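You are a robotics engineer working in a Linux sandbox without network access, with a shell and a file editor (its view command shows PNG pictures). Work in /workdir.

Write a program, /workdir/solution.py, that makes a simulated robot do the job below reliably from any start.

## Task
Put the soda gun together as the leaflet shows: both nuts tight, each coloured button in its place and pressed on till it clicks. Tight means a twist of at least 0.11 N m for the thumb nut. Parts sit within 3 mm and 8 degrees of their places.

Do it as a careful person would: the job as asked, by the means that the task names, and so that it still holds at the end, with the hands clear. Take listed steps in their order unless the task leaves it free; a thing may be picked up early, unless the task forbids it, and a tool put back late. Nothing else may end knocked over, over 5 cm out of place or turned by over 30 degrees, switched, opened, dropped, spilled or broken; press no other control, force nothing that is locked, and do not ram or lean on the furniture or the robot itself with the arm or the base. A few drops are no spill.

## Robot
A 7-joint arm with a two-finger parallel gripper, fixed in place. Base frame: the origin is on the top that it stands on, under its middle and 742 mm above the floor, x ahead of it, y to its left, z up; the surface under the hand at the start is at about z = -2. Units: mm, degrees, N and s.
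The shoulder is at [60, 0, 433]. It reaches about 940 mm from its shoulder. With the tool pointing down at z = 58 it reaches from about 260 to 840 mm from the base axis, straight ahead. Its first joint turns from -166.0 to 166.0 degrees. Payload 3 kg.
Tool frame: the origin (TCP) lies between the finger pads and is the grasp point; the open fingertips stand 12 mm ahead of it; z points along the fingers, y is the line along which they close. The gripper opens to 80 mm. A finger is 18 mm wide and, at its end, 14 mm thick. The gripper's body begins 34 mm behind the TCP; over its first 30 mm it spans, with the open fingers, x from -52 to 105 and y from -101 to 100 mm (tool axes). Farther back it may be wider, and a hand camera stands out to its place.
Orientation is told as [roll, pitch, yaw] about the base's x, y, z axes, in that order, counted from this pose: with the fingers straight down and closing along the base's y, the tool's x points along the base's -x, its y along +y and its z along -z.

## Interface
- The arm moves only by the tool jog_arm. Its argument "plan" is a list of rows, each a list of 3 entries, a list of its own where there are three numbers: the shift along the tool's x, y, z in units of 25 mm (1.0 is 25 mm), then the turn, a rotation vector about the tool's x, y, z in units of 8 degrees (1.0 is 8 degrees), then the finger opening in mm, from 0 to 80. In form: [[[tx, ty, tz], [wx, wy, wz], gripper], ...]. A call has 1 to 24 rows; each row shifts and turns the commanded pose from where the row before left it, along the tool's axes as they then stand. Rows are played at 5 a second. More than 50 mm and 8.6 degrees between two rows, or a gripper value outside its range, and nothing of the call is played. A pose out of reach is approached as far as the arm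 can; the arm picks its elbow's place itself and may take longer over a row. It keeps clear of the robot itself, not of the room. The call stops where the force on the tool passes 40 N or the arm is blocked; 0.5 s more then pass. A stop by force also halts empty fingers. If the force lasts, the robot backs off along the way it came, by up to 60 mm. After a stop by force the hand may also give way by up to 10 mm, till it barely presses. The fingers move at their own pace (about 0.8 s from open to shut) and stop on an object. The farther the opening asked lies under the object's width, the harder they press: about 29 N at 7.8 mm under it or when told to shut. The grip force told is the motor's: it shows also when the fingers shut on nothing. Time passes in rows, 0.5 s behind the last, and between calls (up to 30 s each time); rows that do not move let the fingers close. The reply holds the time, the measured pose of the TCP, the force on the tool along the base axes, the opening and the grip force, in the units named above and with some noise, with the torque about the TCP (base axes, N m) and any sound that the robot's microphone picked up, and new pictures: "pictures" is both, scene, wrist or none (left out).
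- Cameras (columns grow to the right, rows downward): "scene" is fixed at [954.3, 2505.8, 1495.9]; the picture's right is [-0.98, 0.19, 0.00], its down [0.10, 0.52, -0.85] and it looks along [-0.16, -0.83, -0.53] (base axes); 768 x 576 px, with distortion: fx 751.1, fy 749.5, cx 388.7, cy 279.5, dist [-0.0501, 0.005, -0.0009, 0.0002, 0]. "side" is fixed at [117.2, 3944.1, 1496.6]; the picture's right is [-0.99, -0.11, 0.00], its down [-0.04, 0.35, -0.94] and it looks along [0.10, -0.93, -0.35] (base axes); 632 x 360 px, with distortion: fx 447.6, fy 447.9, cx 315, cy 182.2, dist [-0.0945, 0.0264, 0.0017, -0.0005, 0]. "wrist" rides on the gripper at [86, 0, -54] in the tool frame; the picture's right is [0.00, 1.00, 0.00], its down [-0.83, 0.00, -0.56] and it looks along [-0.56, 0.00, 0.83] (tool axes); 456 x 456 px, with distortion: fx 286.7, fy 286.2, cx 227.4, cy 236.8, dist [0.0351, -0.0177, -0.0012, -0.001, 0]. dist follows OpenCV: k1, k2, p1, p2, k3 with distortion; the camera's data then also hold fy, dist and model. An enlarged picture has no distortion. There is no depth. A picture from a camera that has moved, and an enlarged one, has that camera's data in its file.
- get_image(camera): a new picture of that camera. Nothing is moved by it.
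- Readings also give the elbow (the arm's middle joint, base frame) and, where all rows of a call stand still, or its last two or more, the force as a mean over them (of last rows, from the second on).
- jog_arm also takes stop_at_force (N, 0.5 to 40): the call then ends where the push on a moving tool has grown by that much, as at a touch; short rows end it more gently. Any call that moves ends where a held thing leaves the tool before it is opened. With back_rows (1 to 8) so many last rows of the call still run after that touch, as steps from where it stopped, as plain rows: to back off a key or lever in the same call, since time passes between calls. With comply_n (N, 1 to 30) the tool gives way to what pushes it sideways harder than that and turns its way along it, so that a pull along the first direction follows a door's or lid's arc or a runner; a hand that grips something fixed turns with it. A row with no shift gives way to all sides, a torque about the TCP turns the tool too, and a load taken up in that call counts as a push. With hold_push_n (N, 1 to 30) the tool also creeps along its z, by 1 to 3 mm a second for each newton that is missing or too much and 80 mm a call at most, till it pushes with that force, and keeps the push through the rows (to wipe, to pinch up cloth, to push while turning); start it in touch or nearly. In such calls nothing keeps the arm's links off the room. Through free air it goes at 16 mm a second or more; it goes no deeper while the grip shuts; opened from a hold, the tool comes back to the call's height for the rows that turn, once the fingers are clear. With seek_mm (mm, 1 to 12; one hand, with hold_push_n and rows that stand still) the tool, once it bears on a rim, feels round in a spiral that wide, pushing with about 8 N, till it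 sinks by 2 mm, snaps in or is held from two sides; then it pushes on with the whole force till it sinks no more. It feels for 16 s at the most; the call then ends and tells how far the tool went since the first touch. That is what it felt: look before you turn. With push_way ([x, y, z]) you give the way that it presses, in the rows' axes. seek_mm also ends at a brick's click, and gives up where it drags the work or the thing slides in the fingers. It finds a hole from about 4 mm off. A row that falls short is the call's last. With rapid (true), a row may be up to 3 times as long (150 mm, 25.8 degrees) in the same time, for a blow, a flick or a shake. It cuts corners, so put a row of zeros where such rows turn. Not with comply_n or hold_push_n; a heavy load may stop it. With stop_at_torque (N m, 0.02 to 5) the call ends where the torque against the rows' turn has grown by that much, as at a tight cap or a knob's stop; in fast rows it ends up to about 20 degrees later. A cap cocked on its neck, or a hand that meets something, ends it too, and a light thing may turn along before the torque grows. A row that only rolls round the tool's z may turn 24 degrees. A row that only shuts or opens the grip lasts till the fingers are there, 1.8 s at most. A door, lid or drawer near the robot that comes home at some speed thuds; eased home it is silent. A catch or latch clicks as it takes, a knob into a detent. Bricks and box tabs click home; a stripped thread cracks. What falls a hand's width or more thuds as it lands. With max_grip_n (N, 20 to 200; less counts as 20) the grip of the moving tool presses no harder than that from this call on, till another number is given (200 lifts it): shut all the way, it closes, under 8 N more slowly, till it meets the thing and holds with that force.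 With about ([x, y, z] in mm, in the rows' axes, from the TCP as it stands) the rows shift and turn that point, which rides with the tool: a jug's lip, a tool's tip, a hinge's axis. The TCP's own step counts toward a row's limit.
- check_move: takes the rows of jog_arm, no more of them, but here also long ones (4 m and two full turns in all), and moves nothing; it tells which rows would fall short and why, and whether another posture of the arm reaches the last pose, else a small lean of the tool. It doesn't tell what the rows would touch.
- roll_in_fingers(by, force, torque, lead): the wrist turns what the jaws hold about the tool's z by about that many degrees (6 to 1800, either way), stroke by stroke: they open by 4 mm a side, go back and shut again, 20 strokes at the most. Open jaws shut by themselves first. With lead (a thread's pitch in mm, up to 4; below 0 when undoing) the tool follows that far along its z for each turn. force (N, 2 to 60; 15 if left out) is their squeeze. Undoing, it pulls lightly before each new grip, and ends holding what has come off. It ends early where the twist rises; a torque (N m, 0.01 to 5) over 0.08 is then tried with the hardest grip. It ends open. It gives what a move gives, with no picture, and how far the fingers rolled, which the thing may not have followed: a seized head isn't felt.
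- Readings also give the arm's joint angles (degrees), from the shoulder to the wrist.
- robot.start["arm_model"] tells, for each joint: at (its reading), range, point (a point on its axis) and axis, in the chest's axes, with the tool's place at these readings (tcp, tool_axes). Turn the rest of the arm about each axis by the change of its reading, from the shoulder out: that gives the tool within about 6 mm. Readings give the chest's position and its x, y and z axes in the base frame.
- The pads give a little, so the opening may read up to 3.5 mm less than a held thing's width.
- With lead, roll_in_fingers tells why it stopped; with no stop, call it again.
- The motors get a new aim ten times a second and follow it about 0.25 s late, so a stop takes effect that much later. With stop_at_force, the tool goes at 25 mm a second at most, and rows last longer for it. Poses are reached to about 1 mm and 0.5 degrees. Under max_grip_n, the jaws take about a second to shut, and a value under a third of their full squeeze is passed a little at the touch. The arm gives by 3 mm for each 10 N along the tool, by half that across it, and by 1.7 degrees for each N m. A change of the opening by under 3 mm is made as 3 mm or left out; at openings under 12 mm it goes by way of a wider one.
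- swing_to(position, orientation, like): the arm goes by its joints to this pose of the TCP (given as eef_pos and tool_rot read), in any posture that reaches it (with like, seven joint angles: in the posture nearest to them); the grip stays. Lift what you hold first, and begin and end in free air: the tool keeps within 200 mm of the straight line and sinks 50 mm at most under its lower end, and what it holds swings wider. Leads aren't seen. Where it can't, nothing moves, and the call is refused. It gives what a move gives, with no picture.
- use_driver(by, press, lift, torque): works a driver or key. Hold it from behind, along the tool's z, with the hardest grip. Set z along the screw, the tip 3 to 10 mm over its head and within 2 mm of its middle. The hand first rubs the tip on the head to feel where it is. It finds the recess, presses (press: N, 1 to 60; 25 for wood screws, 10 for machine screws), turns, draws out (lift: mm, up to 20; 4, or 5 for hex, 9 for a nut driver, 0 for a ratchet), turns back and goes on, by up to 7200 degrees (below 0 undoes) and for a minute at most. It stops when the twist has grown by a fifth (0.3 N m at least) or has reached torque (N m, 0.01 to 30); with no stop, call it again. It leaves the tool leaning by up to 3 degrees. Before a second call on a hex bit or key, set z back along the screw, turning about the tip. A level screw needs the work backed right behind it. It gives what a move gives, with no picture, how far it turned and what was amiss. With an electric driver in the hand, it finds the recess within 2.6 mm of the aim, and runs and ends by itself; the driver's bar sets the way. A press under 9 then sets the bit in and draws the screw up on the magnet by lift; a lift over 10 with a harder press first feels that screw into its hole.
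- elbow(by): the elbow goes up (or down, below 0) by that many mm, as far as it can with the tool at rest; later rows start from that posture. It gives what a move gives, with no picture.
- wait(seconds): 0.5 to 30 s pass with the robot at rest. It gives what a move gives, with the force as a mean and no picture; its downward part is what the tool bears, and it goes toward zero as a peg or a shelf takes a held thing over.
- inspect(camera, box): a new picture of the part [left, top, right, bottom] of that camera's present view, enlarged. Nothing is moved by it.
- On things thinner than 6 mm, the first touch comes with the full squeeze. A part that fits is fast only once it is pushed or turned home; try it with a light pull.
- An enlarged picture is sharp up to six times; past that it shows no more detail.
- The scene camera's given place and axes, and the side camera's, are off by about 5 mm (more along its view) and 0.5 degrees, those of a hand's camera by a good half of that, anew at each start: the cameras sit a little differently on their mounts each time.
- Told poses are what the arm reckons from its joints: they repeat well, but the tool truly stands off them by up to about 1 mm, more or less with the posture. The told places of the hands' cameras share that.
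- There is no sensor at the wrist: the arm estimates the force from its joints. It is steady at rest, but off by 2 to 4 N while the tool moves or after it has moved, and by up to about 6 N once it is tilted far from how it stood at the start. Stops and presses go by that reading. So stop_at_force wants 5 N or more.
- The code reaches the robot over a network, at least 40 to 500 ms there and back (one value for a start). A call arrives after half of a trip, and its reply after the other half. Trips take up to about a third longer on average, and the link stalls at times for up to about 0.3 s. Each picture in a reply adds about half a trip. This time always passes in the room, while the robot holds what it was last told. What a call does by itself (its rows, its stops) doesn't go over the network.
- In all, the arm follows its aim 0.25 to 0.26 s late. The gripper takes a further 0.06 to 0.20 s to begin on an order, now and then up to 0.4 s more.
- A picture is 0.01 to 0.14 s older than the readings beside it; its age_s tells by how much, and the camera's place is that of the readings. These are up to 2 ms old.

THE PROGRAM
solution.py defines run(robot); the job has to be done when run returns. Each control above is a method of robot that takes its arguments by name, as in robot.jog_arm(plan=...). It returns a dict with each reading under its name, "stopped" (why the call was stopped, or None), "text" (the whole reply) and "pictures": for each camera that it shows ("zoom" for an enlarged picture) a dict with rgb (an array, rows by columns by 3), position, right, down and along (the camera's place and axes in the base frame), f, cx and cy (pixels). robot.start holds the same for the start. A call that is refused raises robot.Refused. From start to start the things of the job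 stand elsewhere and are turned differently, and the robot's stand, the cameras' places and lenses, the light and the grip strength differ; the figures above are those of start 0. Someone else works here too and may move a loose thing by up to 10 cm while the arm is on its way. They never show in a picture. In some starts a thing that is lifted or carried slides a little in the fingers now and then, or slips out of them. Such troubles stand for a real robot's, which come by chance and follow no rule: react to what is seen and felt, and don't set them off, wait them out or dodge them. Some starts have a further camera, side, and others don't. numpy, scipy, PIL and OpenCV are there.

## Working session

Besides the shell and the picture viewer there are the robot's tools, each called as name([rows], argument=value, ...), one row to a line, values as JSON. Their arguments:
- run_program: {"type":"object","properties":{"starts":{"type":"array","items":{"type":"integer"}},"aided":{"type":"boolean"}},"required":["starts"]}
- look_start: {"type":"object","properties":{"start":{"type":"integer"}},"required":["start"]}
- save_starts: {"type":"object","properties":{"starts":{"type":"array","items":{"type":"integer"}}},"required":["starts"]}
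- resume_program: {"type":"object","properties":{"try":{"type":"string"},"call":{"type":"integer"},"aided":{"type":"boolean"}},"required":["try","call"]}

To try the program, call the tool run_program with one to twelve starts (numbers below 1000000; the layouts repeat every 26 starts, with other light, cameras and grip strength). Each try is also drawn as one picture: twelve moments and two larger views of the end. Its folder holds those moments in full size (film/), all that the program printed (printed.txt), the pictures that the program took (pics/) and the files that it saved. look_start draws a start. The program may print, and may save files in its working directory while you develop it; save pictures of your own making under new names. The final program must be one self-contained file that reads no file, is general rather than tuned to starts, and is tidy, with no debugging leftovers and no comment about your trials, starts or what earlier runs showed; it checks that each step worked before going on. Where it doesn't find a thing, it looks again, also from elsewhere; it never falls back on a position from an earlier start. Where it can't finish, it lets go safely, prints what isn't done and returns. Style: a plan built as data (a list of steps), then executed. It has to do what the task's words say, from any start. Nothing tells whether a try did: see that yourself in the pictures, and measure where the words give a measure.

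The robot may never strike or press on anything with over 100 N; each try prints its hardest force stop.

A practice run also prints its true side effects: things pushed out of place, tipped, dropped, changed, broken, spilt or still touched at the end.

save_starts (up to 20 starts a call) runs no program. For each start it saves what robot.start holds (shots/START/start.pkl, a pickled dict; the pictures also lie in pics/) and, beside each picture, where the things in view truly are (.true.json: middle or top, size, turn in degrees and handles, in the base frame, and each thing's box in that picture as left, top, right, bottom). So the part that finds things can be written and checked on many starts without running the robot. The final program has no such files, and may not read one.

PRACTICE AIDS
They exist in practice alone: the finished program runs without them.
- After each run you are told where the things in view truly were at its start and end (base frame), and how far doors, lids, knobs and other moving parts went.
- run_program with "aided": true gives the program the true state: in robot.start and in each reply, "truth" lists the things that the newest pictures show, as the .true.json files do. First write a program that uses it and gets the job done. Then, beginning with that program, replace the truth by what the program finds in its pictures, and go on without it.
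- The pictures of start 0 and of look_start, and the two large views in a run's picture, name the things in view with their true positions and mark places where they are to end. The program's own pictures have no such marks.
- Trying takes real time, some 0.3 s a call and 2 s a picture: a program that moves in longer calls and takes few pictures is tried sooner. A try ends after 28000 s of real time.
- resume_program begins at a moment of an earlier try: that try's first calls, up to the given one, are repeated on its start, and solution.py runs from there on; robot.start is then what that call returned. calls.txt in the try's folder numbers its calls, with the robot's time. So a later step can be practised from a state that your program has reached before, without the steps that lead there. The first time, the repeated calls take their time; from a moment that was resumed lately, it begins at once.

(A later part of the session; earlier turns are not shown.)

```bash
cd /workdir && cat src/10_head.py src/20_geometry.py src/30_camera.py src/40_arm.py
```

```text
"""Puts the soda gun together as its leaflet shows: valves, button plate, thumb nuts, buttons.

Everything is found with the hand camera, by laying the known shapes on the edges in its pictures.
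Units are mm, degrees and N. A pose of the hand is [x, y, z, yaw, tilt]; the tilt is a turn about
the line along which the fingers close, and raises the camera where it is positive.
The gun's frame lies on its top, amid the six bores: x points to the nozzle, y to the label.
"""
import heapq
from contextlib import suppress
from dataclasses import dataclass, replace
from functools import lru_cache
from itertools import combinations, product

import cv2
import numpy as np
from numpy.lib.stride_tricks import sliding_window_view
from numpy.linalg import norm
from scipy.optimize import least_squares, linear_sum_assignment
from scipy.spatial.transform import Rotation

# ---------------------------------------------------------------- geometry

X, Y, Z = np.eye(3)
FINGERS_DOWN = np.diag([-1.0, 1.0, -1.0])


class Trouble(Exception):
    """Something did not go as planned; the step may be tried again."""


class NoWay(Trouble):
    """No clear path was found; the hand is still in free air."""


def turn(vector):
    return Rotation.from_rotvec(vector, degrees=True).as_matrix()


def unit(vectors):
    return vectors / np.maximum(norm(vectors, axis=-1, keepdims=True), 1e-9)


def wrap(angle, low=-180.0):
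    return (angle - low) % 360 + low


def bearing(vector):
    return np.degrees(np.arctan2(vector[..., 1], vector[..., 0]))


def heading(angle):
    angle = np.radians(angle)
    return np.stack([np.cos(angle), np.sin(angle), np.zeros_like(angle)], -1)


def hand_axes(yaw, tilt):
    return turn(np.multiply.outer(yaw, Z)) @ FINGERS_DOWN @ turn(np.multiply.outer(tilt, Y))


def shifted(poses, shift):
    return np.concatenate([poses[..., :3] + shift, poses[..., 3:]], -1)


def stations(stops, spacing):
    """The stops, with rows put between them so that no value changes by more than its spacing."""
    return np.concatenate([np.linspace(one, other, int(np.abs((other - one) / spacing).max()) + 2)
                           for one, other in zip(stops, stops[1:])])


@dataclass
class Frame:
    """An upright frame."""
    origin: np.ndarray
    yaw: float

    def along(self, vectors):
        return np.asarray(vectors, float) @ turn(self.yaw * Z).T

    def at(self, points):
        return self.origin + self.along(points)

    def local(self, points):
        return (points - self.origin) @ turn(self.yaw * Z)

    def edges(self, edges):
        return self.at(edges[0]), self.along(edges[1])

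    def solids(self, solids):
        return [solid.moved(self.origin, turn(self.yaw * Z)) for solid in solids]


@dataclass
class Solid:
    """A box; a radius rounds the edges along its z, as far as to make it a cylinder."""
    middle: np.ndarray
    axes: np.ndarray
    half: np.ndarray
    radius: float = 0.0

    def moved(self, place, axes):
        return Solid(place + axes @ self.middle, axes @ self.axes, self.half, self.radius)

    def skin(self, spacing=np.inf):
        """Points on its faces; without a spacing, its corners."""
        ticks = [np.linspace(-half, half, int(2 * half / spacing) + 2) for half in self.half]
        points = np.array(list(product(*ticks)))
        return self.middle + points[(np.abs(points) == self.half).any(1)] @ self.axes.T

    def distance(self, points):
        x, y, z = np.moveaxis(np.abs((points - self.middle) @ self.axes) - self.half, -1, 0)
        return beyond(beyond(x + self.radius, y + self.radius) - self.radius, z)


def beyond(one, other):
    """The distance from a corner, given the distances from its two faces."""
    return np.where((one > 0) & (other > 0), np.sqrt(one ** 2 + other ** 2), np.maximum(one, other))


def box(*spans):
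    low, high = np.sort(np.array(spans, float)).T
    return Solid((low + high) / 2, np.eye(3), (high - low) / 2)


def axes_about(axis, toward=(0.6, 0.7, 0.4)):
    """Axes with z along the axis, and x leaning toward the other direction."""
    across = unit(np.cross(axis, np.add(toward, (1e-3, 2e-3, 0))))
    return np.stack([np.cross(across, axis), across, axis], 1)


def rod(start, end, radius):
    start, end = np.array(start, float), np.array(end, float)
    half = np.array([radius, radius, norm(end - start) / 2])
    return Solid((start + end) / 2, axes_about(unit(end - start)), half, radius)


def clearance(points, solids, enough=100.0):
    """How far each point is from the nearest solid, but no more than enough."""
    cloud = points.reshape(-1, 3)
    low, high = cloud.min(0), cloud.max(0)
    gaps = np.full(points.shape[:-1], enough)
    for solid in solids:
        if norm(solid.middle - solid.middle.clip(low, high)) < norm(solid.half) + enough:
            gaps = np.minimum(gaps, solid.distance(points))
    return gaps


def choices(*ranges):
    """Every combination of the values, as one array for each range."""
    return np.array(list(product(*ranges)), float).T


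def circle(centre, radius, count=24):
    """Edges are pairs of points and tangents; these run counterclockwise."""
    angles = np.arange(count) * 360 / count
    return centre + radius * heading(angles), heading(angles + 90)


def line(start, end, count=16):
    start, end = np.array(start, float), np.array(end, float)
    shares = (np.arange(count)[:, None] + 0.5) / count
    return start + shares * (end - start), np.tile(unit(end - start), (count, 1))


def joined(edges):
    return tuple(np.concatenate(column) for column in zip(*edges))


def rectangle(left, right, near, far, z=0.0, count=16):
    corners = [(left, near, z), (right, near, z), (right, far, z), (left, far, z)]
    return joined([line(corners[i - 1], corners[i], count) for i in range(4)])


# ---------------------------------------------------------------- pictures

CAMERA_PLACE = np.array([86.0, 0.0, -54.0])
CAMERA_AXES = np.array([[0.0, 1.0, 0.0], [-0.827, 0.0, -0.562], [-0.562, 0.0, 0.827]]).T


class Shot:
    """An enlarged picture of the hand camera. mount: how that camera is off (shift, turn)."""

    def __init__(self, picture, mount):
        self.rgb = picture["rgb"].astype(np.float32)
        self.tone = cv2.GaussianBlur(self.rgb, (0, 0), 0.8)
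        self.size = self.rgb.shape[0]
        self.focal = picture["f"]
        self.middle = np.array([picture["cx"], picture["cy"]])
        self.told_eye = np.array(picture["position"], float)
        self.told_axes = np.stack([picture[key] for key in ("right", "down", "along")], 1)
        self.open = np.pad(np.ones((self.size - 6,) * 2, np.uint8), 3)
        self.remount(mount)

    def remount(self, mount):
        self.eye = self.told_eye + self.told_axes @ mount[:3]
        self.axes = self.told_axes @ turn(mount[3:])

    def pixels(self, points):
        seen = (points - self.eye) @ self.axes
        return self.middle + self.focal * seen[..., :2] / np.maximum(seen[..., 2:], 1.0)

    def scale(self, point):
        """Pixels for each mm at that point."""
        return self.focal / max((point - self.eye) @ self.axes[:, 2], 1.0)

    def hide(self, solids):
        """Rules out the parts of the picture that these solids cover."""
        for solid in solids:
            corners = solid.skin()
            if ((corners - self.eye) @ self.axes[:, 2]).max() > 0:
                hull = cv2.convexHull(self.pixels(corners).round().astype(np.int32))
                cv2.fillConvexPoly(self.open, hull, 0)
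        return self

    def shows(self, points):
        return sample(self.open, self.pixels(points), cv2.INTER_NEAREST) > 0

    def on_level(self, pixels, z):
        rays = np.c_[(pixels - self.middle) / self.focal, np.ones(len(pixels))] @ self.axes.T
        return self.eye + rays * (z - self.eye[2]) / rays[:, 2:]

    def colours(self, points):
        return sample(self.tone, self.pixels(points))

    def across(self, points, tangents):
        """Where edges lie in the picture, and their normals there (outward on a circle)."""
        pixels = self.pixels(points)
        ahead = unit(self.pixels(points + 0.05 * tangents) - pixels)
        return pixels, np.stack([-ahead[..., 1], ahead[..., 0]], -1)

    def snap(self, points, tangents, reach, polarity=0):
        """The strongest picture edge within reach pixels of each point: place, normal, contrast."""
        pixels, normals = self.across(points, tangents)
        offsets = np.arange(-np.ceil(reach) - 0.5, np.ceil(reach) + 0.6, 0.25)
        profile = sample(self.tone, pixels[:, None] + offsets[:, None] * normals[:, None],
                         cv2.INTER_CUBIC)
        steps, offsets = profile[:, 4:] - profile[:, :-4], offsets[2:-2]
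        contrast = polarity * steps.sum(2) / 1.7 if polarity else norm(steps, axis=2)
        best = contrast.argmax(1)
        peak = (best > 0) & (best < len(offsets) - 1) & self.shows(points)
        return pixels + offsets[best, None] * normals, normals, contrast.max(1).clip(0) * peak


def sample(image, pixels, method=cv2.INTER_LINEAR):
    flat = pixels.reshape(-1, 2).astype(np.float32)
    rows = np.resize(flat, (len(flat) // 1024 + 1, 1024, 2))
    values = cv2.remap(image, rows, None, method, borderMode=cv2.BORDER_REPLICATE)
    return values.reshape(-1, *image.shape[2:])[:len(flat)].reshape(
        *pixels.shape[:-1], *image.shape[2:])


def fit(model, guess, shots, reaches, slack, polarity=0):
    """Lays model(values, shot) -> edges on the pictures.

    reaches: how far to look for an edge in each round (mm). slack: how far each value may be
    expected from the guess. Gives the values and the share of the edges that the pictures bear out.
    """
    guess = values = np.array(guess, float)

    def gaps(trial, targets):
        return np.concatenate(
            [((shot.pixels(model(trial, shot)[0]) - place) * normal).sum(1) / scale
             for shot, (place, normal, scale) in zip(shots, targets)])

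    for reach in reaches:
        targets, weights, shown = [], [], []
        for shot in shots:
            points, tangents = model(values, shot)
            scale = shot.scale(points.mean(0))
            place, normal, contrast = shot.snap(points, tangents, max(reach * scale, 2), polarity)
            targets.append((place, normal, max(reach * scale / 3, 0.7)))
            weights.append(np.clip((contrast - 1.5) / 4, 0, 1))
            shown.append(shot.shows(points))
        weight = np.concatenate(weights)

        def residuals(trial):
            gap = gaps(trial, targets)
            return np.r_[weight * gap / np.sqrt(1 + gap ** 2 / 2), (trial - guess) / slack]

        values = least_squares(residuals, values, x_scale=slack, max_nfev=15).x
    close = np.abs(gaps(values, targets)) < 1.5
    return values, (weight * close).sum() / max(np.concatenate(shown).sum(), 1)


# ---------------------------------------------------------------- the arm

SHOULDER = np.array([60.0, 0.0, 433.0])
UPPER_ARM, FOREARM = 326.6, 392.8
LEVERS = np.array([1, 1, 1, 0.7, 0.4, 0.4, 0.15])  # how much each joint moves the hand
STAND = [box((-205, 140), (-135, 210), (78, 100)), rod((0, 0, 0), (0, 0, 80), 105),
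         box((-90, 135), (-92, 92), (100, 200)), rod((60, 0, 200), (60, 0, 350), 70)]
PALM = [box((-19, 19), (-101, 101), (-60, -34)), box((-24, 24), (-101, 101), (-100, -60)),
        box((-52, -19), (-16, 16), (-86, -50)), box((73, 108), (-14, 14), (-88, -52)),
        box((24, 73), (-14, 14), (-108, -72))]


def fingers(opening):
    """Pads and shanks in the tool's frame."""
    return [box((-half, half), side * (opening / 2 + np.array(across)), along) for side in (-1, 1)
            for half, across, along in ((9, (0, 14), (-6, 12)), (10, (3, 20), (-17, -6)),
                                        (10.5, (6, 26), (-34, -17)))]


def poses_for(target, point, yaw, tilt):
    """The poses that bring a point, given in the tool's frame, to the target."""
    place = target - np.einsum("...ij,...j", hand_axes(yaw, tilt), point)
    return np.concatenate([place, np.stack([yaw, tilt], -1)], -1)


def view_poses(target, distance, yaw, tilt):
    """The poses that have the target in the middle of the camera's view."""
    in_view = CAMERA_PLACE + np.multiply.outer(distance, CAMERA_AXES[:, 2])
    return poses_for(target, in_view, yaw, tilt)


def eyes_at(poses):
    return poses[:, :3] + hand_axes(poses[:, 3], poses[:, 4]) @ CAMERA_PLACE


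def strain(poses):
    """Roughly how awkward each pose is for the arm; infinite where it is surely out of reach."""
    pointing = hand_axes(poses[:, 3], poses[:, 4])[..., 2]
    flange = poses[:, :3] - 207 * pointing - SHOULDER
    outward, side = heading(bearing(flange)), heading(bearing(flange) + 90)
    wrist = flange + 88 * unit(np.cross(side, pointing))
    span = norm(wrist, axis=1)

    def pitch(vectors):
        return np.degrees(np.arctan2((vectors * outward).sum(1), -vectors[:, 2]))

    cosine = (span ** 2 + FOREARM ** 2 - UPPER_ARM ** 2) / (2 * span * FOREARM)
    fold = np.arccos(cosine.clip(-1, 1))
    bend = pitch(wrist) - np.degrees(fold) - 12 - pitch(pointing)
    twist = wrap(poses[:, 3] - bearing(flange), -132)
    lean = np.degrees(np.arcsin((pointing * side).sum(1)))
    costs = sum(np.interp(value, limits, (3, 0, 0, 3), 8, 8) for value, limits in (
        (span, (245, 310, 670, 714)), (bend, (-26, -10, 150, 170)), (lean, (-53, -5, 5, 53)),
        (twist, (-100, -70, 165, 195)), ((wrist * outward).sum(1), (150, 200, 800, 900))))
    return np.where(span < 730, costs.clip(0, 10), np.inf)


class Linkage:
    """The arm's joints, as the robot describes them. Postures are rows of joint angles."""

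    def __init__(self, start):
        self.model = {key: np.array(value, float) for key, value in start["arm_model"].items()}
        self.chest = np.array(start["chest position"], float)
        self.low, self.high = (self.model["range"] + [4, -4]).T

    def frames(self, postures):
        """The tool's place and axes, and a point and the direction of each joint's axis."""
        model, shift, pivots, hinges = self.model, self.chest, [], []
        axes = np.tile(np.eye(3), (len(postures), 1, 1))
        turns = (postures - model["at"]).T
        for angles, point, axis in zip(turns, model["point"], unit(model["axis"])):
            pivots.append(shift + axes @ point)
            hinges.append(axes @ axis)
            axes = axes @ turn(np.outer(angles, axis))
            shift = pivots[-1] - axes @ point
        return (shift + axes @ model["tcp"], axes @ model["tool_axes"].T,
                np.stack(pivots, 1), np.stack(hinges, 1))

    def solve(self, pose, postures):
        """The postures that reach the pose, as far as they are found from the given ones."""
        goal = hand_axes(*pose[3:])
        for _ in range(30 if len(postures) else 0):
            place, axes, pivots, hinges = self.frames(postures)
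            spin = Rotation.from_matrix(goal @ axes.transpose(0, 2, 1)).as_rotvec()
            miss = np.c_[(pose[:3] - place) / 300, spin]
            there = norm(miss, axis=1) < 1e-3
            slopes = np.concatenate([np.cross(hinges, place[:, None] - pivots) / 300, hinges], 2)
            slopes[(postures <= self.low) | (postures >= self.high)] *= 0.2
            damped = slopes.transpose(0, 2, 1) @ slopes + 1e-3 * np.eye(6)
            steps = np.degrees(slopes @ np.linalg.solve(damped, miss[..., None]))[..., 0]
            steps /= np.maximum(np.abs(steps).max(1, keepdims=True) / 25, 1)
            postures = (postures + steps).clip(self.low, self.high)
            if there.all():
                break
        return postures[there] if len(postures) else postures

    def postures_for(self, pose):
        """Postures that reach the pose, with the elbow and the wrist turned in various ways."""
        way = bearing(pose[:3] - 207 * hand_axes(*pose[3:])[:, 2] - SHOULDER)
        seeds = [[way - elbow, 30, elbow, 125, wrist, 30,
                  wrap(way - pose[3] - wrist, self.low[6] - 15)]
                 for elbow, wrist in product((0, -35, 35), (0, -80, 80, -155, 155))]
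        return self.solve(pose, np.clip(seeds, self.low, self.high))

    def discomfort(self, postures):
        cramp = (12 - np.minimum(postures - self.low, self.high - postures)).clip(0).sum(1)
        return np.abs(postures[:, 2]) + np.abs(postures[:, 4]) / 2 + 5 * cramp


class Arm:
    """Moves the hand along straight lines, and keeps its readings."""

    def __init__(self, robot):
        self.robot = robot
        self.lens = robot.start["pictures"]["wrist"]
        self.linkage = Linkage(robot.start)
        self.mount = np.zeros(6)
        self.heard = ""
        self.note(robot.start)
        self.opening = float(np.clip(self.width, 0, 80))

    def note(self, reply, aim=None):
        """Keeps a reply's readings. aim: where the call was to end, if nothing stopped it."""
        self.reply = reply
        self.place = np.array(reply["eef_pos"], float)
        self.axes = Rotation.from_euler("xyz", reply["tool_rot"], degrees=True).as_matrix()
        self.axes = self.axes @ FINGERS_DOWN
        self.joints = np.array(reply["joint angles"], float)
        self.width = reply["width"]
        self.heard += "".join(row for row in reply["text"].splitlines() if row.startswith("heard"))
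        self.aim_place, self.aim_axes = aim or (self.place, self.axes)

    @property
    def pose(self):
        tilt = np.degrees(np.arctan2(self.axes[2, 0], -self.axes[2, 2]))
        return np.r_[self.place, bearing(self.axes[:, 1]) - 90, tilt]

    def rows(self, poses, step, swing=7.5):
        """The rows that lead through the poses, by at most step mm and swing degrees each."""
        rows, place, axes = [], self.aim_place, self.aim_axes
        start = np.r_[place, self.pose[3:]]
        for end in poses:
            end = np.r_[end[:3], wrap(end[3], start[3] - 180), end[4]]
            change = end - start
            count = int(max(norm(change[:3]) / step, norm(change[3:]) / swing)) + 1
            for pose in np.linspace(start, end, count + 1)[1:]:
                new_axes = hand_axes(*pose[3:])
                spin = Rotation.from_matrix(axes.T @ new_axes).as_rotvec(degrees=True)
                spin *= min(1, (swing + 1) / max(norm(spin), 1e-9))
                rows.append([((pose[:3] - place) @ axes / 25).tolist(), (spin / 8).tolist(),
                             self.opening])
                place, axes = pose[:3], axes @ turn(spin)
            start = end
        return rows

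    def can_follow(self, poses):
        """Whether the robot itself finds that it can go through the poses from here."""
        return "every row is in reach" in self.robot.check_move(plan=self.rows(poses, 35))["text"]

    def go(self, *poses, step=35.0, **guards):
        """Goes through the poses; tells whether it got to the last without a stop."""
        rows = self.rows(poses, step)
        for first in range(0, len(rows), 24):
            reply = self.robot.jog_arm(plan=rows[first:first + 24], **guards)
            if reply["stopped"] or "out of reach" in reply["text"]:
                self.note(reply)
                return False
            self.note(reply, (poses[-1][:3], hand_axes(*poses[-1][3:])))
        return True

    def move(self, *poses, **options):
        """Goes through free air, and learns from the miss where the arm's own aim lies."""
        if not self.go(*poses, **options):
            raise Trouble(self.reply["stopped"] or "a pose was out of reach")
        miss = Rotation.from_matrix(self.axes @ self.aim_axes.T).as_rotvec(degrees=True)
        self.aim_place = self.aim_place + 0.4 * (self.place - self.aim_place)
        self.aim_axes = turn(0.4 * miss) @ self.aim_axes

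    def swing(self, goal):
        """Goes to these joint angles in nearly straight legs; tells whether the robot would."""
        for longest in (50, 12):
            legs = int(np.abs((goal - self.joints) * LEVERS).max() / longest) + 1
            with suppress(self.robot.Refused):
                for joints in np.linspace(self.joints, goal, legs + 1)[1:]:
                    self.swing_leg(joints)
                return True
        return False

    def swing_leg(self, joints):
        (place,), (axes,), _, _ = self.linkage.frames(joints[None])
        angles = Rotation.from_matrix(axes @ FINGERS_DOWN).as_euler("xyz", degrees=True)
        reply = self.robot.swing_to(position=place.tolist(), orientation=angles.tolist(),
                                    like=joints.tolist())
        self.note(reply, None if reply["stopped"] else (place, axes))
        if reply["stopped"]:
            raise Trouble(reply["stopped"])

    def hold_still(self, count, **options):
        reply = self.robot.jog_arm(plan=[[[0, 0, 0], [0, 0, 0], self.opening]] * count, **options)
        self.note(reply, None if options or reply["stopped"] else (self.aim_place, self.aim_axes))

    def grip(self, opening):
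        self.opening = float(opening)
        self.hold_still(2)

    def twist(self, angle):
        """Turns the hand about its own axis; clockwise from above if the angle is positive."""
        count = int(abs(angle) / 15) + 1
        row = [[0, 0, 0], [0, 0, angle / count / 8], self.opening]
        self.note(self.robot.jog_arm(plan=[row] * count))
        if self.reply["stopped"]:
            raise Trouble(self.reply["stopped"])

    def wind_back(self):
        """Turns the hand back, so that the last joint has most of its range ahead of it."""
        self.twist(self.linkage.low[6] + 65 - self.joints[6])

    def roll(self, **options):
        """Turns what is between the fingers; tells whether that ended at the torque asked for."""
        self.note(self.robot.roll_in_fingers(**options))
        self.opening = float(np.clip(self.width, 0, 80))
        return "torque asked" in (self.reply["stopped"] or "")

    def shoot(self, point=None, radius=None):
        """A picture of what lies within radius of the point, or of the whole view."""
        size = self.lens["rgb"].shape[0]
        middle, half = np.full(2, size / 2), size / 2
        if point is not None:
            seen = ((point - self.place) @ self.axes - CAMERA_PLACE) @ CAMERA_AXES - self.mount[:3]
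            scale = self.lens["f"] / max(seen[2], 1.0)
            half = np.clip(radius * scale, size / 12, size / 2)
            middle = [self.lens["cx"], self.lens["cy"]] + scale * seen[:2]
            middle = middle.clip(half, size - half)
        area = np.round(np.r_[middle - half, middle + half]).astype(int).tolist()
        self.note(self.robot.wait(seconds=0.5), (self.aim_place, self.aim_axes))
        shot = Shot(self.robot.inspect(camera="wrist", box=area)["pictures"]["zoom"], self.mount)
        return shot.hide([solid.moved(self.place, self.axes) for solid in fingers(self.width + 2)])
```

```bash
cd /workdir && cat src/50_gun.py src/60_parts.py
```

```text
# ---------------------------------------------------------------- finding the gun

GUN_HEIGHT = 70.0
BORES = np.array([[x, y, 0.0] for y in (-13, 13) for x in (27, 0, -27)])
STUDS = np.array([[56.0, 0.0, 0.0], [-56.0, 0.0, 0.0]])
BORE_EDGES = joined([circle(bore, 6.75) for bore in BORES])
LABEL_DOTS = np.array([[x, y, 3 - GUN_HEIGHT] for y in (41, 63) for x in (35, 0, -35)])
BASE_PLATE = box((-170, 100), (-45, 81), (-GUN_HEIGHT, 3 - GUN_HEIGHT))
HOSE = [(-160, 0, -15), (-188, -1, -18), (-199, -17, -23), (-205, -58, -30), (-205, -107, -30),
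        (-205, -119, -41), (-205, -120, -70)]
GUN_HEAD = box((-68, 68), (-26, 26), (-29, 0))
GUN_BODY = [GUN_HEAD, rod((-150, 0, -15), (-68, 0, -15), 18),
            box((68, 90), (-17, 17), (-42, 0)), box((90, 106), (-11, 11), (-54, -16)),
            box((-119, -111), (-24, 24), (-67, 3)), box((-121, -101), (-21, 21), (-67, -25)),
            box((24, 44), (-21, 21), (-67, -29)),
            *(rod(start, end, 9) for start, end in zip(HOSE, HOSE[1:]))]
GUN_FITTINGS = [BASE_PLATE, rod(HOSE[-1], HOSE[-1] + 6 * Z, 18),
                *(rod(stud, stud + 15 * Z, 2.5) for stud in STUDS)]


def spot_gun(shot, level):
    """The gun's frame, but for half a turn, from six black spots on a dark face; or None."""
    grey = shot.tone.mean(2)
    bore = 13.5 * shot.focal / (shot.eye[2] - level)
    reach = int(round(0.8 * bore))
    ring = cv2.circle(np.zeros((2 * reach + 1,) * 2, np.uint8), (reach, reach), reach, 1)
    darker = cv2.GaussianBlur(grey, (0, 0), bore / 8) < 0.7 * cv2.erode(grey, ring)
    middles = cv2.connectedComponentsWithStats(darker.astype(np.uint8))[3][1:]
    spots = shot.on_level(middles, level)
    found = []
    for one, other in combinations(spots, 2):
        size = norm(one - other) / 26
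        if abs(size - 1) < 0.15:
            frame = Frame((one + other) / 2, bearing(one - other) + 90)
            gaps = norm(frame.at(size * BORES)[:, None] - spots, axis=2)
            shade = shot.colours(frame.at([[x, 0, 0] for x in (-40, -13, 13, 40)])).mean()
            if gaps.min(1).max() < 4 and shade < 105:
                six = spots[gaps.argmin(1)]
                found.append((shade, Frame(six.mean(0), bearing(BORES[:, 0] @ six))))
    return min(found, key=lambda entry: entry[0])[1] if found else None


def label_contrast(shot, gun):
    """How much brighter the label's dots are than the black between them."""
    between = [[x, y, LABEL_DOTS[0, 2]] for y in (41, 63) for x in (-49, -17, 17, 49)]
    return (np.median(shot.colours(gun.at(LABEL_DOTS)).max(1))
            - np.median(shot.colours(gun.at(between)).max(1)))


def fit_mount(shots, gun):
    """The camera's mount and the gun's frame that fit pictures of the bores from all sides."""
    def bores(values, shot):
        shot.remount(values[:6])
        return Frame(values[6:9], values[9]).edges(BORE_EDGES)

    sightings = []
    for shot in shots:
        seen = spot_gun(shot, gun.origin[2])
        if seen:
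            seen.yaw = gun.yaw + wrap(2 * (seen.yaw - gun.yaw)) / 2
            values, _ = fit(lambda v, _: Frame(v[:3], v[3]).edges(BORE_EDGES),
                            np.r_[seen.origin, seen.yaw], [shot], (3, 1), [10, 10, 10, 3], 1)
            sightings.append((shot, shot.pixels(Frame(values[:3], values[3]).at(BORE_EDGES[0]))))
    if len(sightings) < 4:
        raise Trouble("the bores were not seen from enough sides")
    guess = np.r_[np.zeros(6), gun.origin, gun.yaw]
    slack = np.array([3, 3, 4, 0.3, 0.3, 0.3, 20, 20, 20, 5])
    rough = least_squares(lambda v: np.concatenate(
        [(shot.pixels(bores(v, shot)[0]) - pixels).ravel() / 10 for shot, pixels in sightings]
        + [(v - guess) / slack]), guess, x_scale=slack).x
    values, support = fit(bores, rough, [shot for shot, _ in sightings], (2, 1.5), slack, 1)
    if support < 0.6:
        raise Trouble("the pictures of the gun do not agree")
    return values[:6], Frame(values[6:9], values[9])


# ---------------------------------------------------------------- the parts


@dataclass(frozen=True)
class Turned:
    """A round kind of part.

    profile: (height, radius) from foot to head. rims: such circles that show inside the outline.
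    holds: where it can be gripped, as (from height, to height, width); the best comes first.
    leans: by how much its head may be raised when it lies on its side.
    """
    name: str
    count: int
    profile: tuple
    rims: tuple
    holds: tuple
    leans: tuple = (0,)

    @property
    def height(self):
        return self.profile[-1][0]

    @property
    def radius(self):
        return max(radius for _, radius in self.profile)

    @property
    def barrels(self):
        spans = zip(self.profile, self.profile[1:])
        return [(low, high, radius) for (low, radius), (high, _) in spans if high - low > 4]

    @property
    def solids(self):
        foot = -self.height / 2 * Z
        return [rod(foot, foot + min(high + 2.5, self.height) * Z, radius)
                for _, high, radius in self.barrels]

    @lru_cache(maxsize=None)
    def outline(self, slant):
        """The edges that show from slant degrees off the axis, toward x."""
        heights, radii = np.array(self.profile).T
        view = turn(slant * Y) @ Z

        def blocked(points, way):
            rays = points[:, None] + np.geomspace(0.2, 40, 40)[:, None] * way
            within = np.interp(rays[..., 2], heights, radii, 0, 0) - norm(rays[..., :2], axis=2)
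            return (within > 0.02).any(1)

        edges = []
        for height, radius in sorted({*self.profile, *self.rims}):
            points, tangents = circle(height * Z, radius, 4 * round(radius))
            shown = ~blocked(points, -view) | ((height, radius) in self.rims)
            edges.append((points[shown], tangents[shown]))
        for (low, high, radius), side in product(self.barrels, (-Y, Y)):
            count = round((high - low) * view[0] / 1.6)
            edges.append(line(radius * side + low * Z, radius * side + high * Z, count))
        points, tangents = joined(edges)
        shown = ~blocked(points, view)
        return points[shown] - self.height / 2 * Z, tangents[shown]

    def edges(self, view):
        points, tangents = self.outline(2 * round(np.degrees(np.arccos(view[2].clip(-1, 1))) / 2))
        x, y = unit(view[:2] + 1e-6)
        spin = np.array([[x, y, 0], [-y, x, 0], [0, 0, 1]])
        return points @ spin, tangents @ spin


class Plate:
    name, count, height, radius = "button plate", 1, 6, 73
    holds = ((-1.3, 6, 52),)
    solids = [box((-68, 68), (-26, 26), (-3, 3))]
    face = joined([*(circle(bore + 3 * Z, 5.6, 14) for bore in BORES),
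                   *(circle(stud + 3 * Z, 3.3, 8) for stud in STUDS),
                   rectangle(-68, 68, -26, 26, 3, 8)])

    def edges(self, view):
        return self.face


VALVE = Turned("valve", 6, ((0, 5), (1.4, 6.5), (17.4, 6.5), (17.5, 5), (33.5, 5), (36, 3.5)),
               ((36, 3.5), (17.4, 6.5), (13.3, 6.5), (5.3, 6.5), (0, 5)),
               ((17.4, 36, 10), (25, 36, 10), (0.5, 17.4, 13)))
NUT = Turned("thumb nut", 2,
             ((0, 7.55), (2, 7.55), (2.9, 5.3), (7, 5.3), (8.6, 9.3), (18, 9.3), (19, 8.55)),
             ((19, 8.55), (7, 5.3), (2, 7.55), (0, 7.55), (0, 3.7)),
             ((8, 19, 19), (11.5, 19, 19)), (0, 14.5))
BUTTON = Turned("button", 6, ((0, 8), (11.8, 8), (13, 6.85)),
                ((13, 6.85), (0, 8), (0, 5.8)), ((0.5, 13, 16), (5.5, 7.5, 16)))
PLATE = Plate()
PLATE_REST = [box(along, (-half, half), (-20, -7))
              for along, half in (((-54, -37), 36), ((-37, 37), 7), ((37, 54), 36))]
# The height of the plate's middle and its lean: lying flat, on its rest, on the valves, or propped.
PLATE_LEANS = ((3, 0 * X), (17, 0 * X), (21, 0 * X), (11, 16 * X), (15, 27 * X), (12, 7 * Y))
KINDS = (VALVE, PLATE, NUT, BUTTON)


@dataclass(eq=False)
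class Part:
    """Its z runs from foot to head.

    score: how well the pictures bear it out. sunk: the height up to which it is hidden.
    """
    kind: object
    middle: np.ndarray
    axes: np.ndarray
    score: float = 0.0
    colour: np.ndarray = None
    sunk: float = -1.0

    @property
    def axis(self):
        return self.axes[:, 2]

    @property
    def stance(self):
        """1 if it stands, 0 if it lies on its side, -1 if it stands on its head."""
        return round(self.axis[2])

    @property
    def solids(self):
        return [solid.moved(self.middle, self.axes) for solid in self.kind.solids]

    @property
    def skin(self):
        return np.concatenate([solid.skin(8) for solid in self.solids])

    def at(self, height):
        return self.middle + (height - self.kind.height / 2) * self.axis

    def keeps_off(self, solids):
        return clearance(self.at(self.kind.height * np.array([[0.25], [0.75]])), solids).min() > 1

    def moved(self, place, axes):
        return replace(self, middle=place + axes @ self.middle, axes=axes @ self.axes)

    def relative_to(self, place, axes):
        return self.moved(-place @ axes, axes.T)

    def nudged(self, change):
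        return replace(self, middle=self.middle + change[:3], axes=turn(change[3:]) @ self.axes)

    def edges(self, eye, like=None):
        """The edges that show from the eye; like: a nearby pose that decides which those are."""
        like = like or self
        points, tangents = self.kind.edges(unit(eye - like.middle) @ like.axes)
        shown = points[:, 2] > self.sunk - self.kind.height / 2
        return self.middle + points[shown] @ self.axes.T, tangents[shown] @ self.axes.T


def standing(kind, foot, yaw=0.0):
    return Part(kind, foot + kind.height / 2 * Z, turn(yaw * Z))


def rests(kind):
    """The ways in which a part of that kind can rest on the origin."""
    if kind is PLATE:
        return [Part(kind, height * Z, turn(yaw * Z) @ turn(lean))
                for height, lean in PLATE_LEANS for yaw in range(0, 360 if lean.any() else 180, 4)]
    upright = standing(kind, np.zeros(3))
    lying = [Part(kind, kind.radius * Z, turn(yaw * Z) @ turn((90 - lean) * Y))
             for lean in kind.leans for yaw in range(0, 360, 10)]
    return [upright, replace(upright, axes=turn(180 * X)), *lying]


# ---------------------------------------------------------------- finding things on the table

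ASKEW = np.diag([2, 2, 1, 6, 6, 6.0])[[0, 1, 5, 2, 3, 4]]
ON_TABLE = ASKEW[:4]
FAINT, FAIR = 0.24, 0.3  # scores
GOOD = {VALVE: 0.36, NUT: 0.36, BUTTON: 0.41, PLATE: 0.46}


def edge_field(image):
    """The edges as complex numbers: the angle is twice the edge's, the size 1 on a clear edge."""
    tone = np.log(image.clip(0) + 40)
    slopes = (cv2.Scharr(tone, -1, 0, 1) - 1j * cv2.Scharr(tone, -1, 1, 0)) / 32
    nearby = cv2.dilate((np.abs(slopes) ** 2).sum(2), np.ones((3, 3)))
    return (slopes ** 2).sum(2) / (nearby + 0.035 ** 2)


def flattened(shot, grid):
    """The picture as it falls on a level grid of points."""
    blur = 0.45 * norm(grid[0, 1] - grid[0, 0]) * shot.scale(grid.mean((0, 1)))
    tone = cv2.GaussianBlur(shot.rgb, (0, 0), np.clip(blur, 0.4, 8))
    return sample(tone, shot.pixels(grid), cv2.INTER_CUBIC)


def level_grid(frame, xs, ys, z):
    return frame.at(np.stack(np.broadcast_arrays(xs, ys[:, None], z), -1))


def spot_parts(shots, area, half, shapes, bench):
    """Where the shapes may rest within half (x, y) of the area's origin; the likeliest first."""
    lift, rim, taken = 10.0, 76, bench.taken(shapes[0].kind)
    cell = int(np.clip(min(shot.eye[2] - area.origin[2] for shot in shots) / 9, 20, 40))
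    counts = np.ceil(2 * np.array(half) / cell).astype(int)
    xs, ys = (np.arange(-rim, count * cell + rim) - count * cell // 2 for count in counts)
    grid = level_grid(area, xs, ys, lift)
    views = [(area.local(shot.eye), edge_field(flattened(shot, grid)), shot.shows(grid))
             for shot in shots]
    busy = np.any([(np.abs(field) > 0.6) & shown for _, field, shown in views], 0)
    views = [(eye, sliding_window_view(field * shown, (cell, cell)),
              sliding_window_view(shown, (cell, cell))) for eye, field, shown in views]

    def agreement(shape, column, row, rise):
        agreed, seen = 0, 0.3
        for eye, field, shown in views:
            eye = eye - [xs[column + cell // 2], ys[row + cell // 2], rise]
            points, tangents = shape.edges(eye)
            rays = np.stack([points, points + 0.1 * tangents]) - eye
            here, ahead = (eye + rays * (lift - rise - eye[2]) / rays[..., 2:]) @ [1, 1j, 0]
            at = (row + here.imag.round().astype(int).clip(-rim, rim),
                  column + here.real.round().astype(int).clip(-rim, rim))
            expected = np.exp(-2j * np.angle(ahead - here)).astype(np.complex64)
            agreed += np.einsum("i,ijk", expected, field[at]).real / len(here)
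            seen += shown[at].sum(0, np.uint8) / len(here)
        return agreed / seen

    found = []
    for column, row in product(*(rim + cell * np.arange(count) for count in counts)):
        places = grid[row:row + cell:4, column:column + cell:4]
        places = places[clearance(places, taken) > min(shapes[0].kind.radius / 4, lift - 2)]
        if busy[row - 8:row + cell + 8, column - 8:column + cell + 8].sum() < 15:
            continue
        for rise in {rise for rise in bench.floor(places) - area.origin[2] if rise > -lift}:
            scores = np.array([agreement(shape, column, row, rise) for shape in shapes])
            best = scores.max(0)
            for y, x in np.argwhere((best > 0.18) & (best == cv2.dilate(best, np.ones((11, 11))))):
                shape = replace(shapes[scores[:, y, x].argmax()], score=best[y, x])
                place = area.at([xs[column + x], ys[row + y], rise])
                found.append(shape.moved(place, turn(area.yaw * Z)))
    return sorted((part for part in found if part.keeps_off(taken)), key=lambda part: -part.score)


def slide(part, shot, slack=1.5, normal=None):
    """The part, moved by up to slack mm to where the picture bears it out best.

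    It is moved in the plane with that normal, or else across the line of sight.
    """
    points, tangents = part.edges(shot.eye)
    pixels, normals = shot.across(points, tangents)
    step, reach = shot.scale(part.middle) / 2, round(2 * slack)
    corner = pixels.min(0) - step * (reach + 2)
    cells = ((pixels - corner) / step).round().astype(int).clip(0, 600)
    grid = corner + step * np.stack(np.meshgrid(*map(np.arange, cells.max(0) + reach + 3)), -1)
    tone = cv2.GaussianBlur(shot.rgb, (0, 0), max(0.45 * step, 0.5))
    field = edge_field(sample(tone, grid, cv2.INTER_CUBIC))
    windows = sliding_window_view(field, (2 * reach + 1,) * 2)
    around = windows[cells[:, 1] - reach, cells[:, 0] - reach]
    shown = shot.shows(points)
    scores = np.tensordot(shown * (normals @ [1j, 1]) ** 2, around, 1).real
    row, column = np.unravel_index(scores.argmax(), scores.shape)
    ray = unit(part.middle - shot.eye)
    shift = shot.axes[:, :2] @ [column - reach, row - reach] / 2
    normal = ray if normal is None else normal
    return replace(part, middle=part.middle + shift - ray * (normal @ shift) / (normal @ ray),
                   score=scores.max() / max(shown.sum(), 0.6 * len(points)))


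def likeliest(parts):
    return max(parts, key=lambda part: part.score)


def refine(part, shots, freedom, reaches=(1.5, 0.7, 0.4)):
    """The part, laid closely on the pictures.

    freedom: rows of (shift, turn); each is a way in which the part may be off, by a likely amount.
    """
    values, _ = fit(lambda v, shot: part.nudged(v @ freedom).edges(shot.eye, part),
                    np.zeros(len(freedom)), shots, reaches, np.ones(len(freedom)))
    part = part.nudged(values @ freedom)
    weights = [min(0.5 + shot.shows(part.edges(shot.eye)[0]).mean(), 1) for shot in shots]
    total = sum(slide(part, shot).score for shot in shots)
    return replace(part, score=total / max(sum(weights), 1))


def settle(guess, shots):
    """The guess, laid on the pictures; as propped on something where that fits clearly better."""
    level = refine(guess, shots, ON_TABLE, (2, 1))
    if guess.kind in (NUT, BUTTON) and not guess.stance:
        return level
    askew = refine(guess, shots, ASKEW, (2, 1.4, 1))
    return askew if askew.score > level.score + 0.06 else level


def recognise(shots, area, half, kinds, bench):
    """The parts of these kinds that seem to rest in the area, besides those that are known."""
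    found = [settle(guess, shots) for kind in kinds
             for guess in spot_parts(shots, area, half, rests(kind), bench)[:10]]
    return sorted(found, key=lambda part: -part.score)


def colour_round(centre, radius, shots):
    return np.median([shot.colours(circle(centre, radius)[0]) for shot in shots], (0, 1))


def right_way_up(button, shots):
    """A button that stands on one end; on its head if it shows a dark socket in a bright ring."""
    top = button.middle + button.stance * BUTTON.height / 2 * button.axis
    socket, ring = (colour_round(top, radius, shots).sum() for radius in (2.5, 6.6))
    flip = turn(180 * X * ((socket < 0.7 * ring) != (button.stance < 0)))
    return refine(replace(button, axes=button.axes @ flip), shots, ON_TABLE)


def tint(colour):
    """A colour without its brightness."""
    return np.divide(colour, np.sum(colour, -1, keepdims=True) + 1e-6)


def hue(colour):
    """The same, as a way from grey: of length 1 for strong colours, and shorter for pale ones."""
    way = tint(colour) - 1 / 3
    return way / norm(way, axis=-1, keepdims=True).clip(0.2)


def spot_leaflet(shots, table):
    """Finds where wood meets paper.

    Gives solids round the leaflet and what is kept beside it, and the space behind them.
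    """
    xs, ys = np.arange(-450, 450, 1.5), np.arange(-440, -110, 1.5)
    grid = level_grid(table, xs, ys, 0)
    shown = [shot.shows(grid) for shot in shots]
    colours = sum(flattened(shot, grid).clip(1) * (seen[..., None] + 1e-3)
                  for shot, seen in zip(shots, shown))
    hue_steps = norm(tint(colours[4:]) - tint(colours[:-4]), axis=2)
    border = np.pad(np.tanh(hue_steps / 0.06), ((2, 2), (0, 0))) * np.any(shown, 0)
    lines = []
    for angle in np.arange(-25, 25, 0.25):
        slope = np.round(xs * np.tan(np.radians(angle)) / 1.5).astype(int)
        rows = np.arange(len(ys))[:, None] + slope
        total = np.cumsum(border[rows.clip(0, len(ys) - 1), np.arange(len(xs))] - 0.35, 1)
        for count in range(240, 330, 3):
            runs = total[:, count:] - total[:, :-count]
            row, first = np.unravel_index(runs.argmax(), runs.shape)
            lines.append((runs.max(), ys[row], angle, xs[first], xs[first + count]))
    score, y, angle, first, last = max(lines)
    if score < 0:
        raise Trouble("the leaflet was not found")
    ends = np.array([first - 15, last + 15]) / np.cos(np.radians(angle))
    sheet = box(ends, (-200, 0), (-20, 320)).moved(np.zeros(3), turn(18 * X))
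    foot = Frame(table.at([0, y, 0]), table.yaw + angle)
    things = [sheet, box(ends, (-230, -100), (0, 305)), box((last, 700), (-230, -50), (0, 120))]
    return foot.solids(things), foot.solids([box((-2e3, 2e3), (-2e3, -130), (-2e3, 2e3))])


def spot_rack(shots, table):
    """The valve stand, a broad blue patch, as a list of one solid, or of none."""
    grid = level_grid(table, np.arange(104, 460, 2), np.arange(-180, 220, 2), 14)
    votes = 0
    for shot in shots:
        red, _, blue = np.moveaxis(shot.colours(grid), -1, 0)
        votes = votes + shot.shows(grid) * np.sign(blue - 1.33 * red)
    patches = (votes > 0).astype(np.uint8)
    for change, size in ((cv2.MORPH_CLOSE, 11), (cv2.MORPH_OPEN, 33)):
        disc = cv2.getStructuringElement(cv2.MORPH_ELLIPSE, (size, size))
        patches = cv2.morphologyEx(patches, change, disc)
    outlines = cv2.findContours(patches, cv2.RETR_EXTERNAL, cv2.CHAIN_APPROX_SIMPLE)[0]
    return [Solid(grid[round(y), round(x)] - 7 * Z, turn((table.yaw + angle) * Z),
                  np.array([*size, 5]) + 2)
            for (x, y), size, angle in map(cv2.minAreaRect, outlines)]
```

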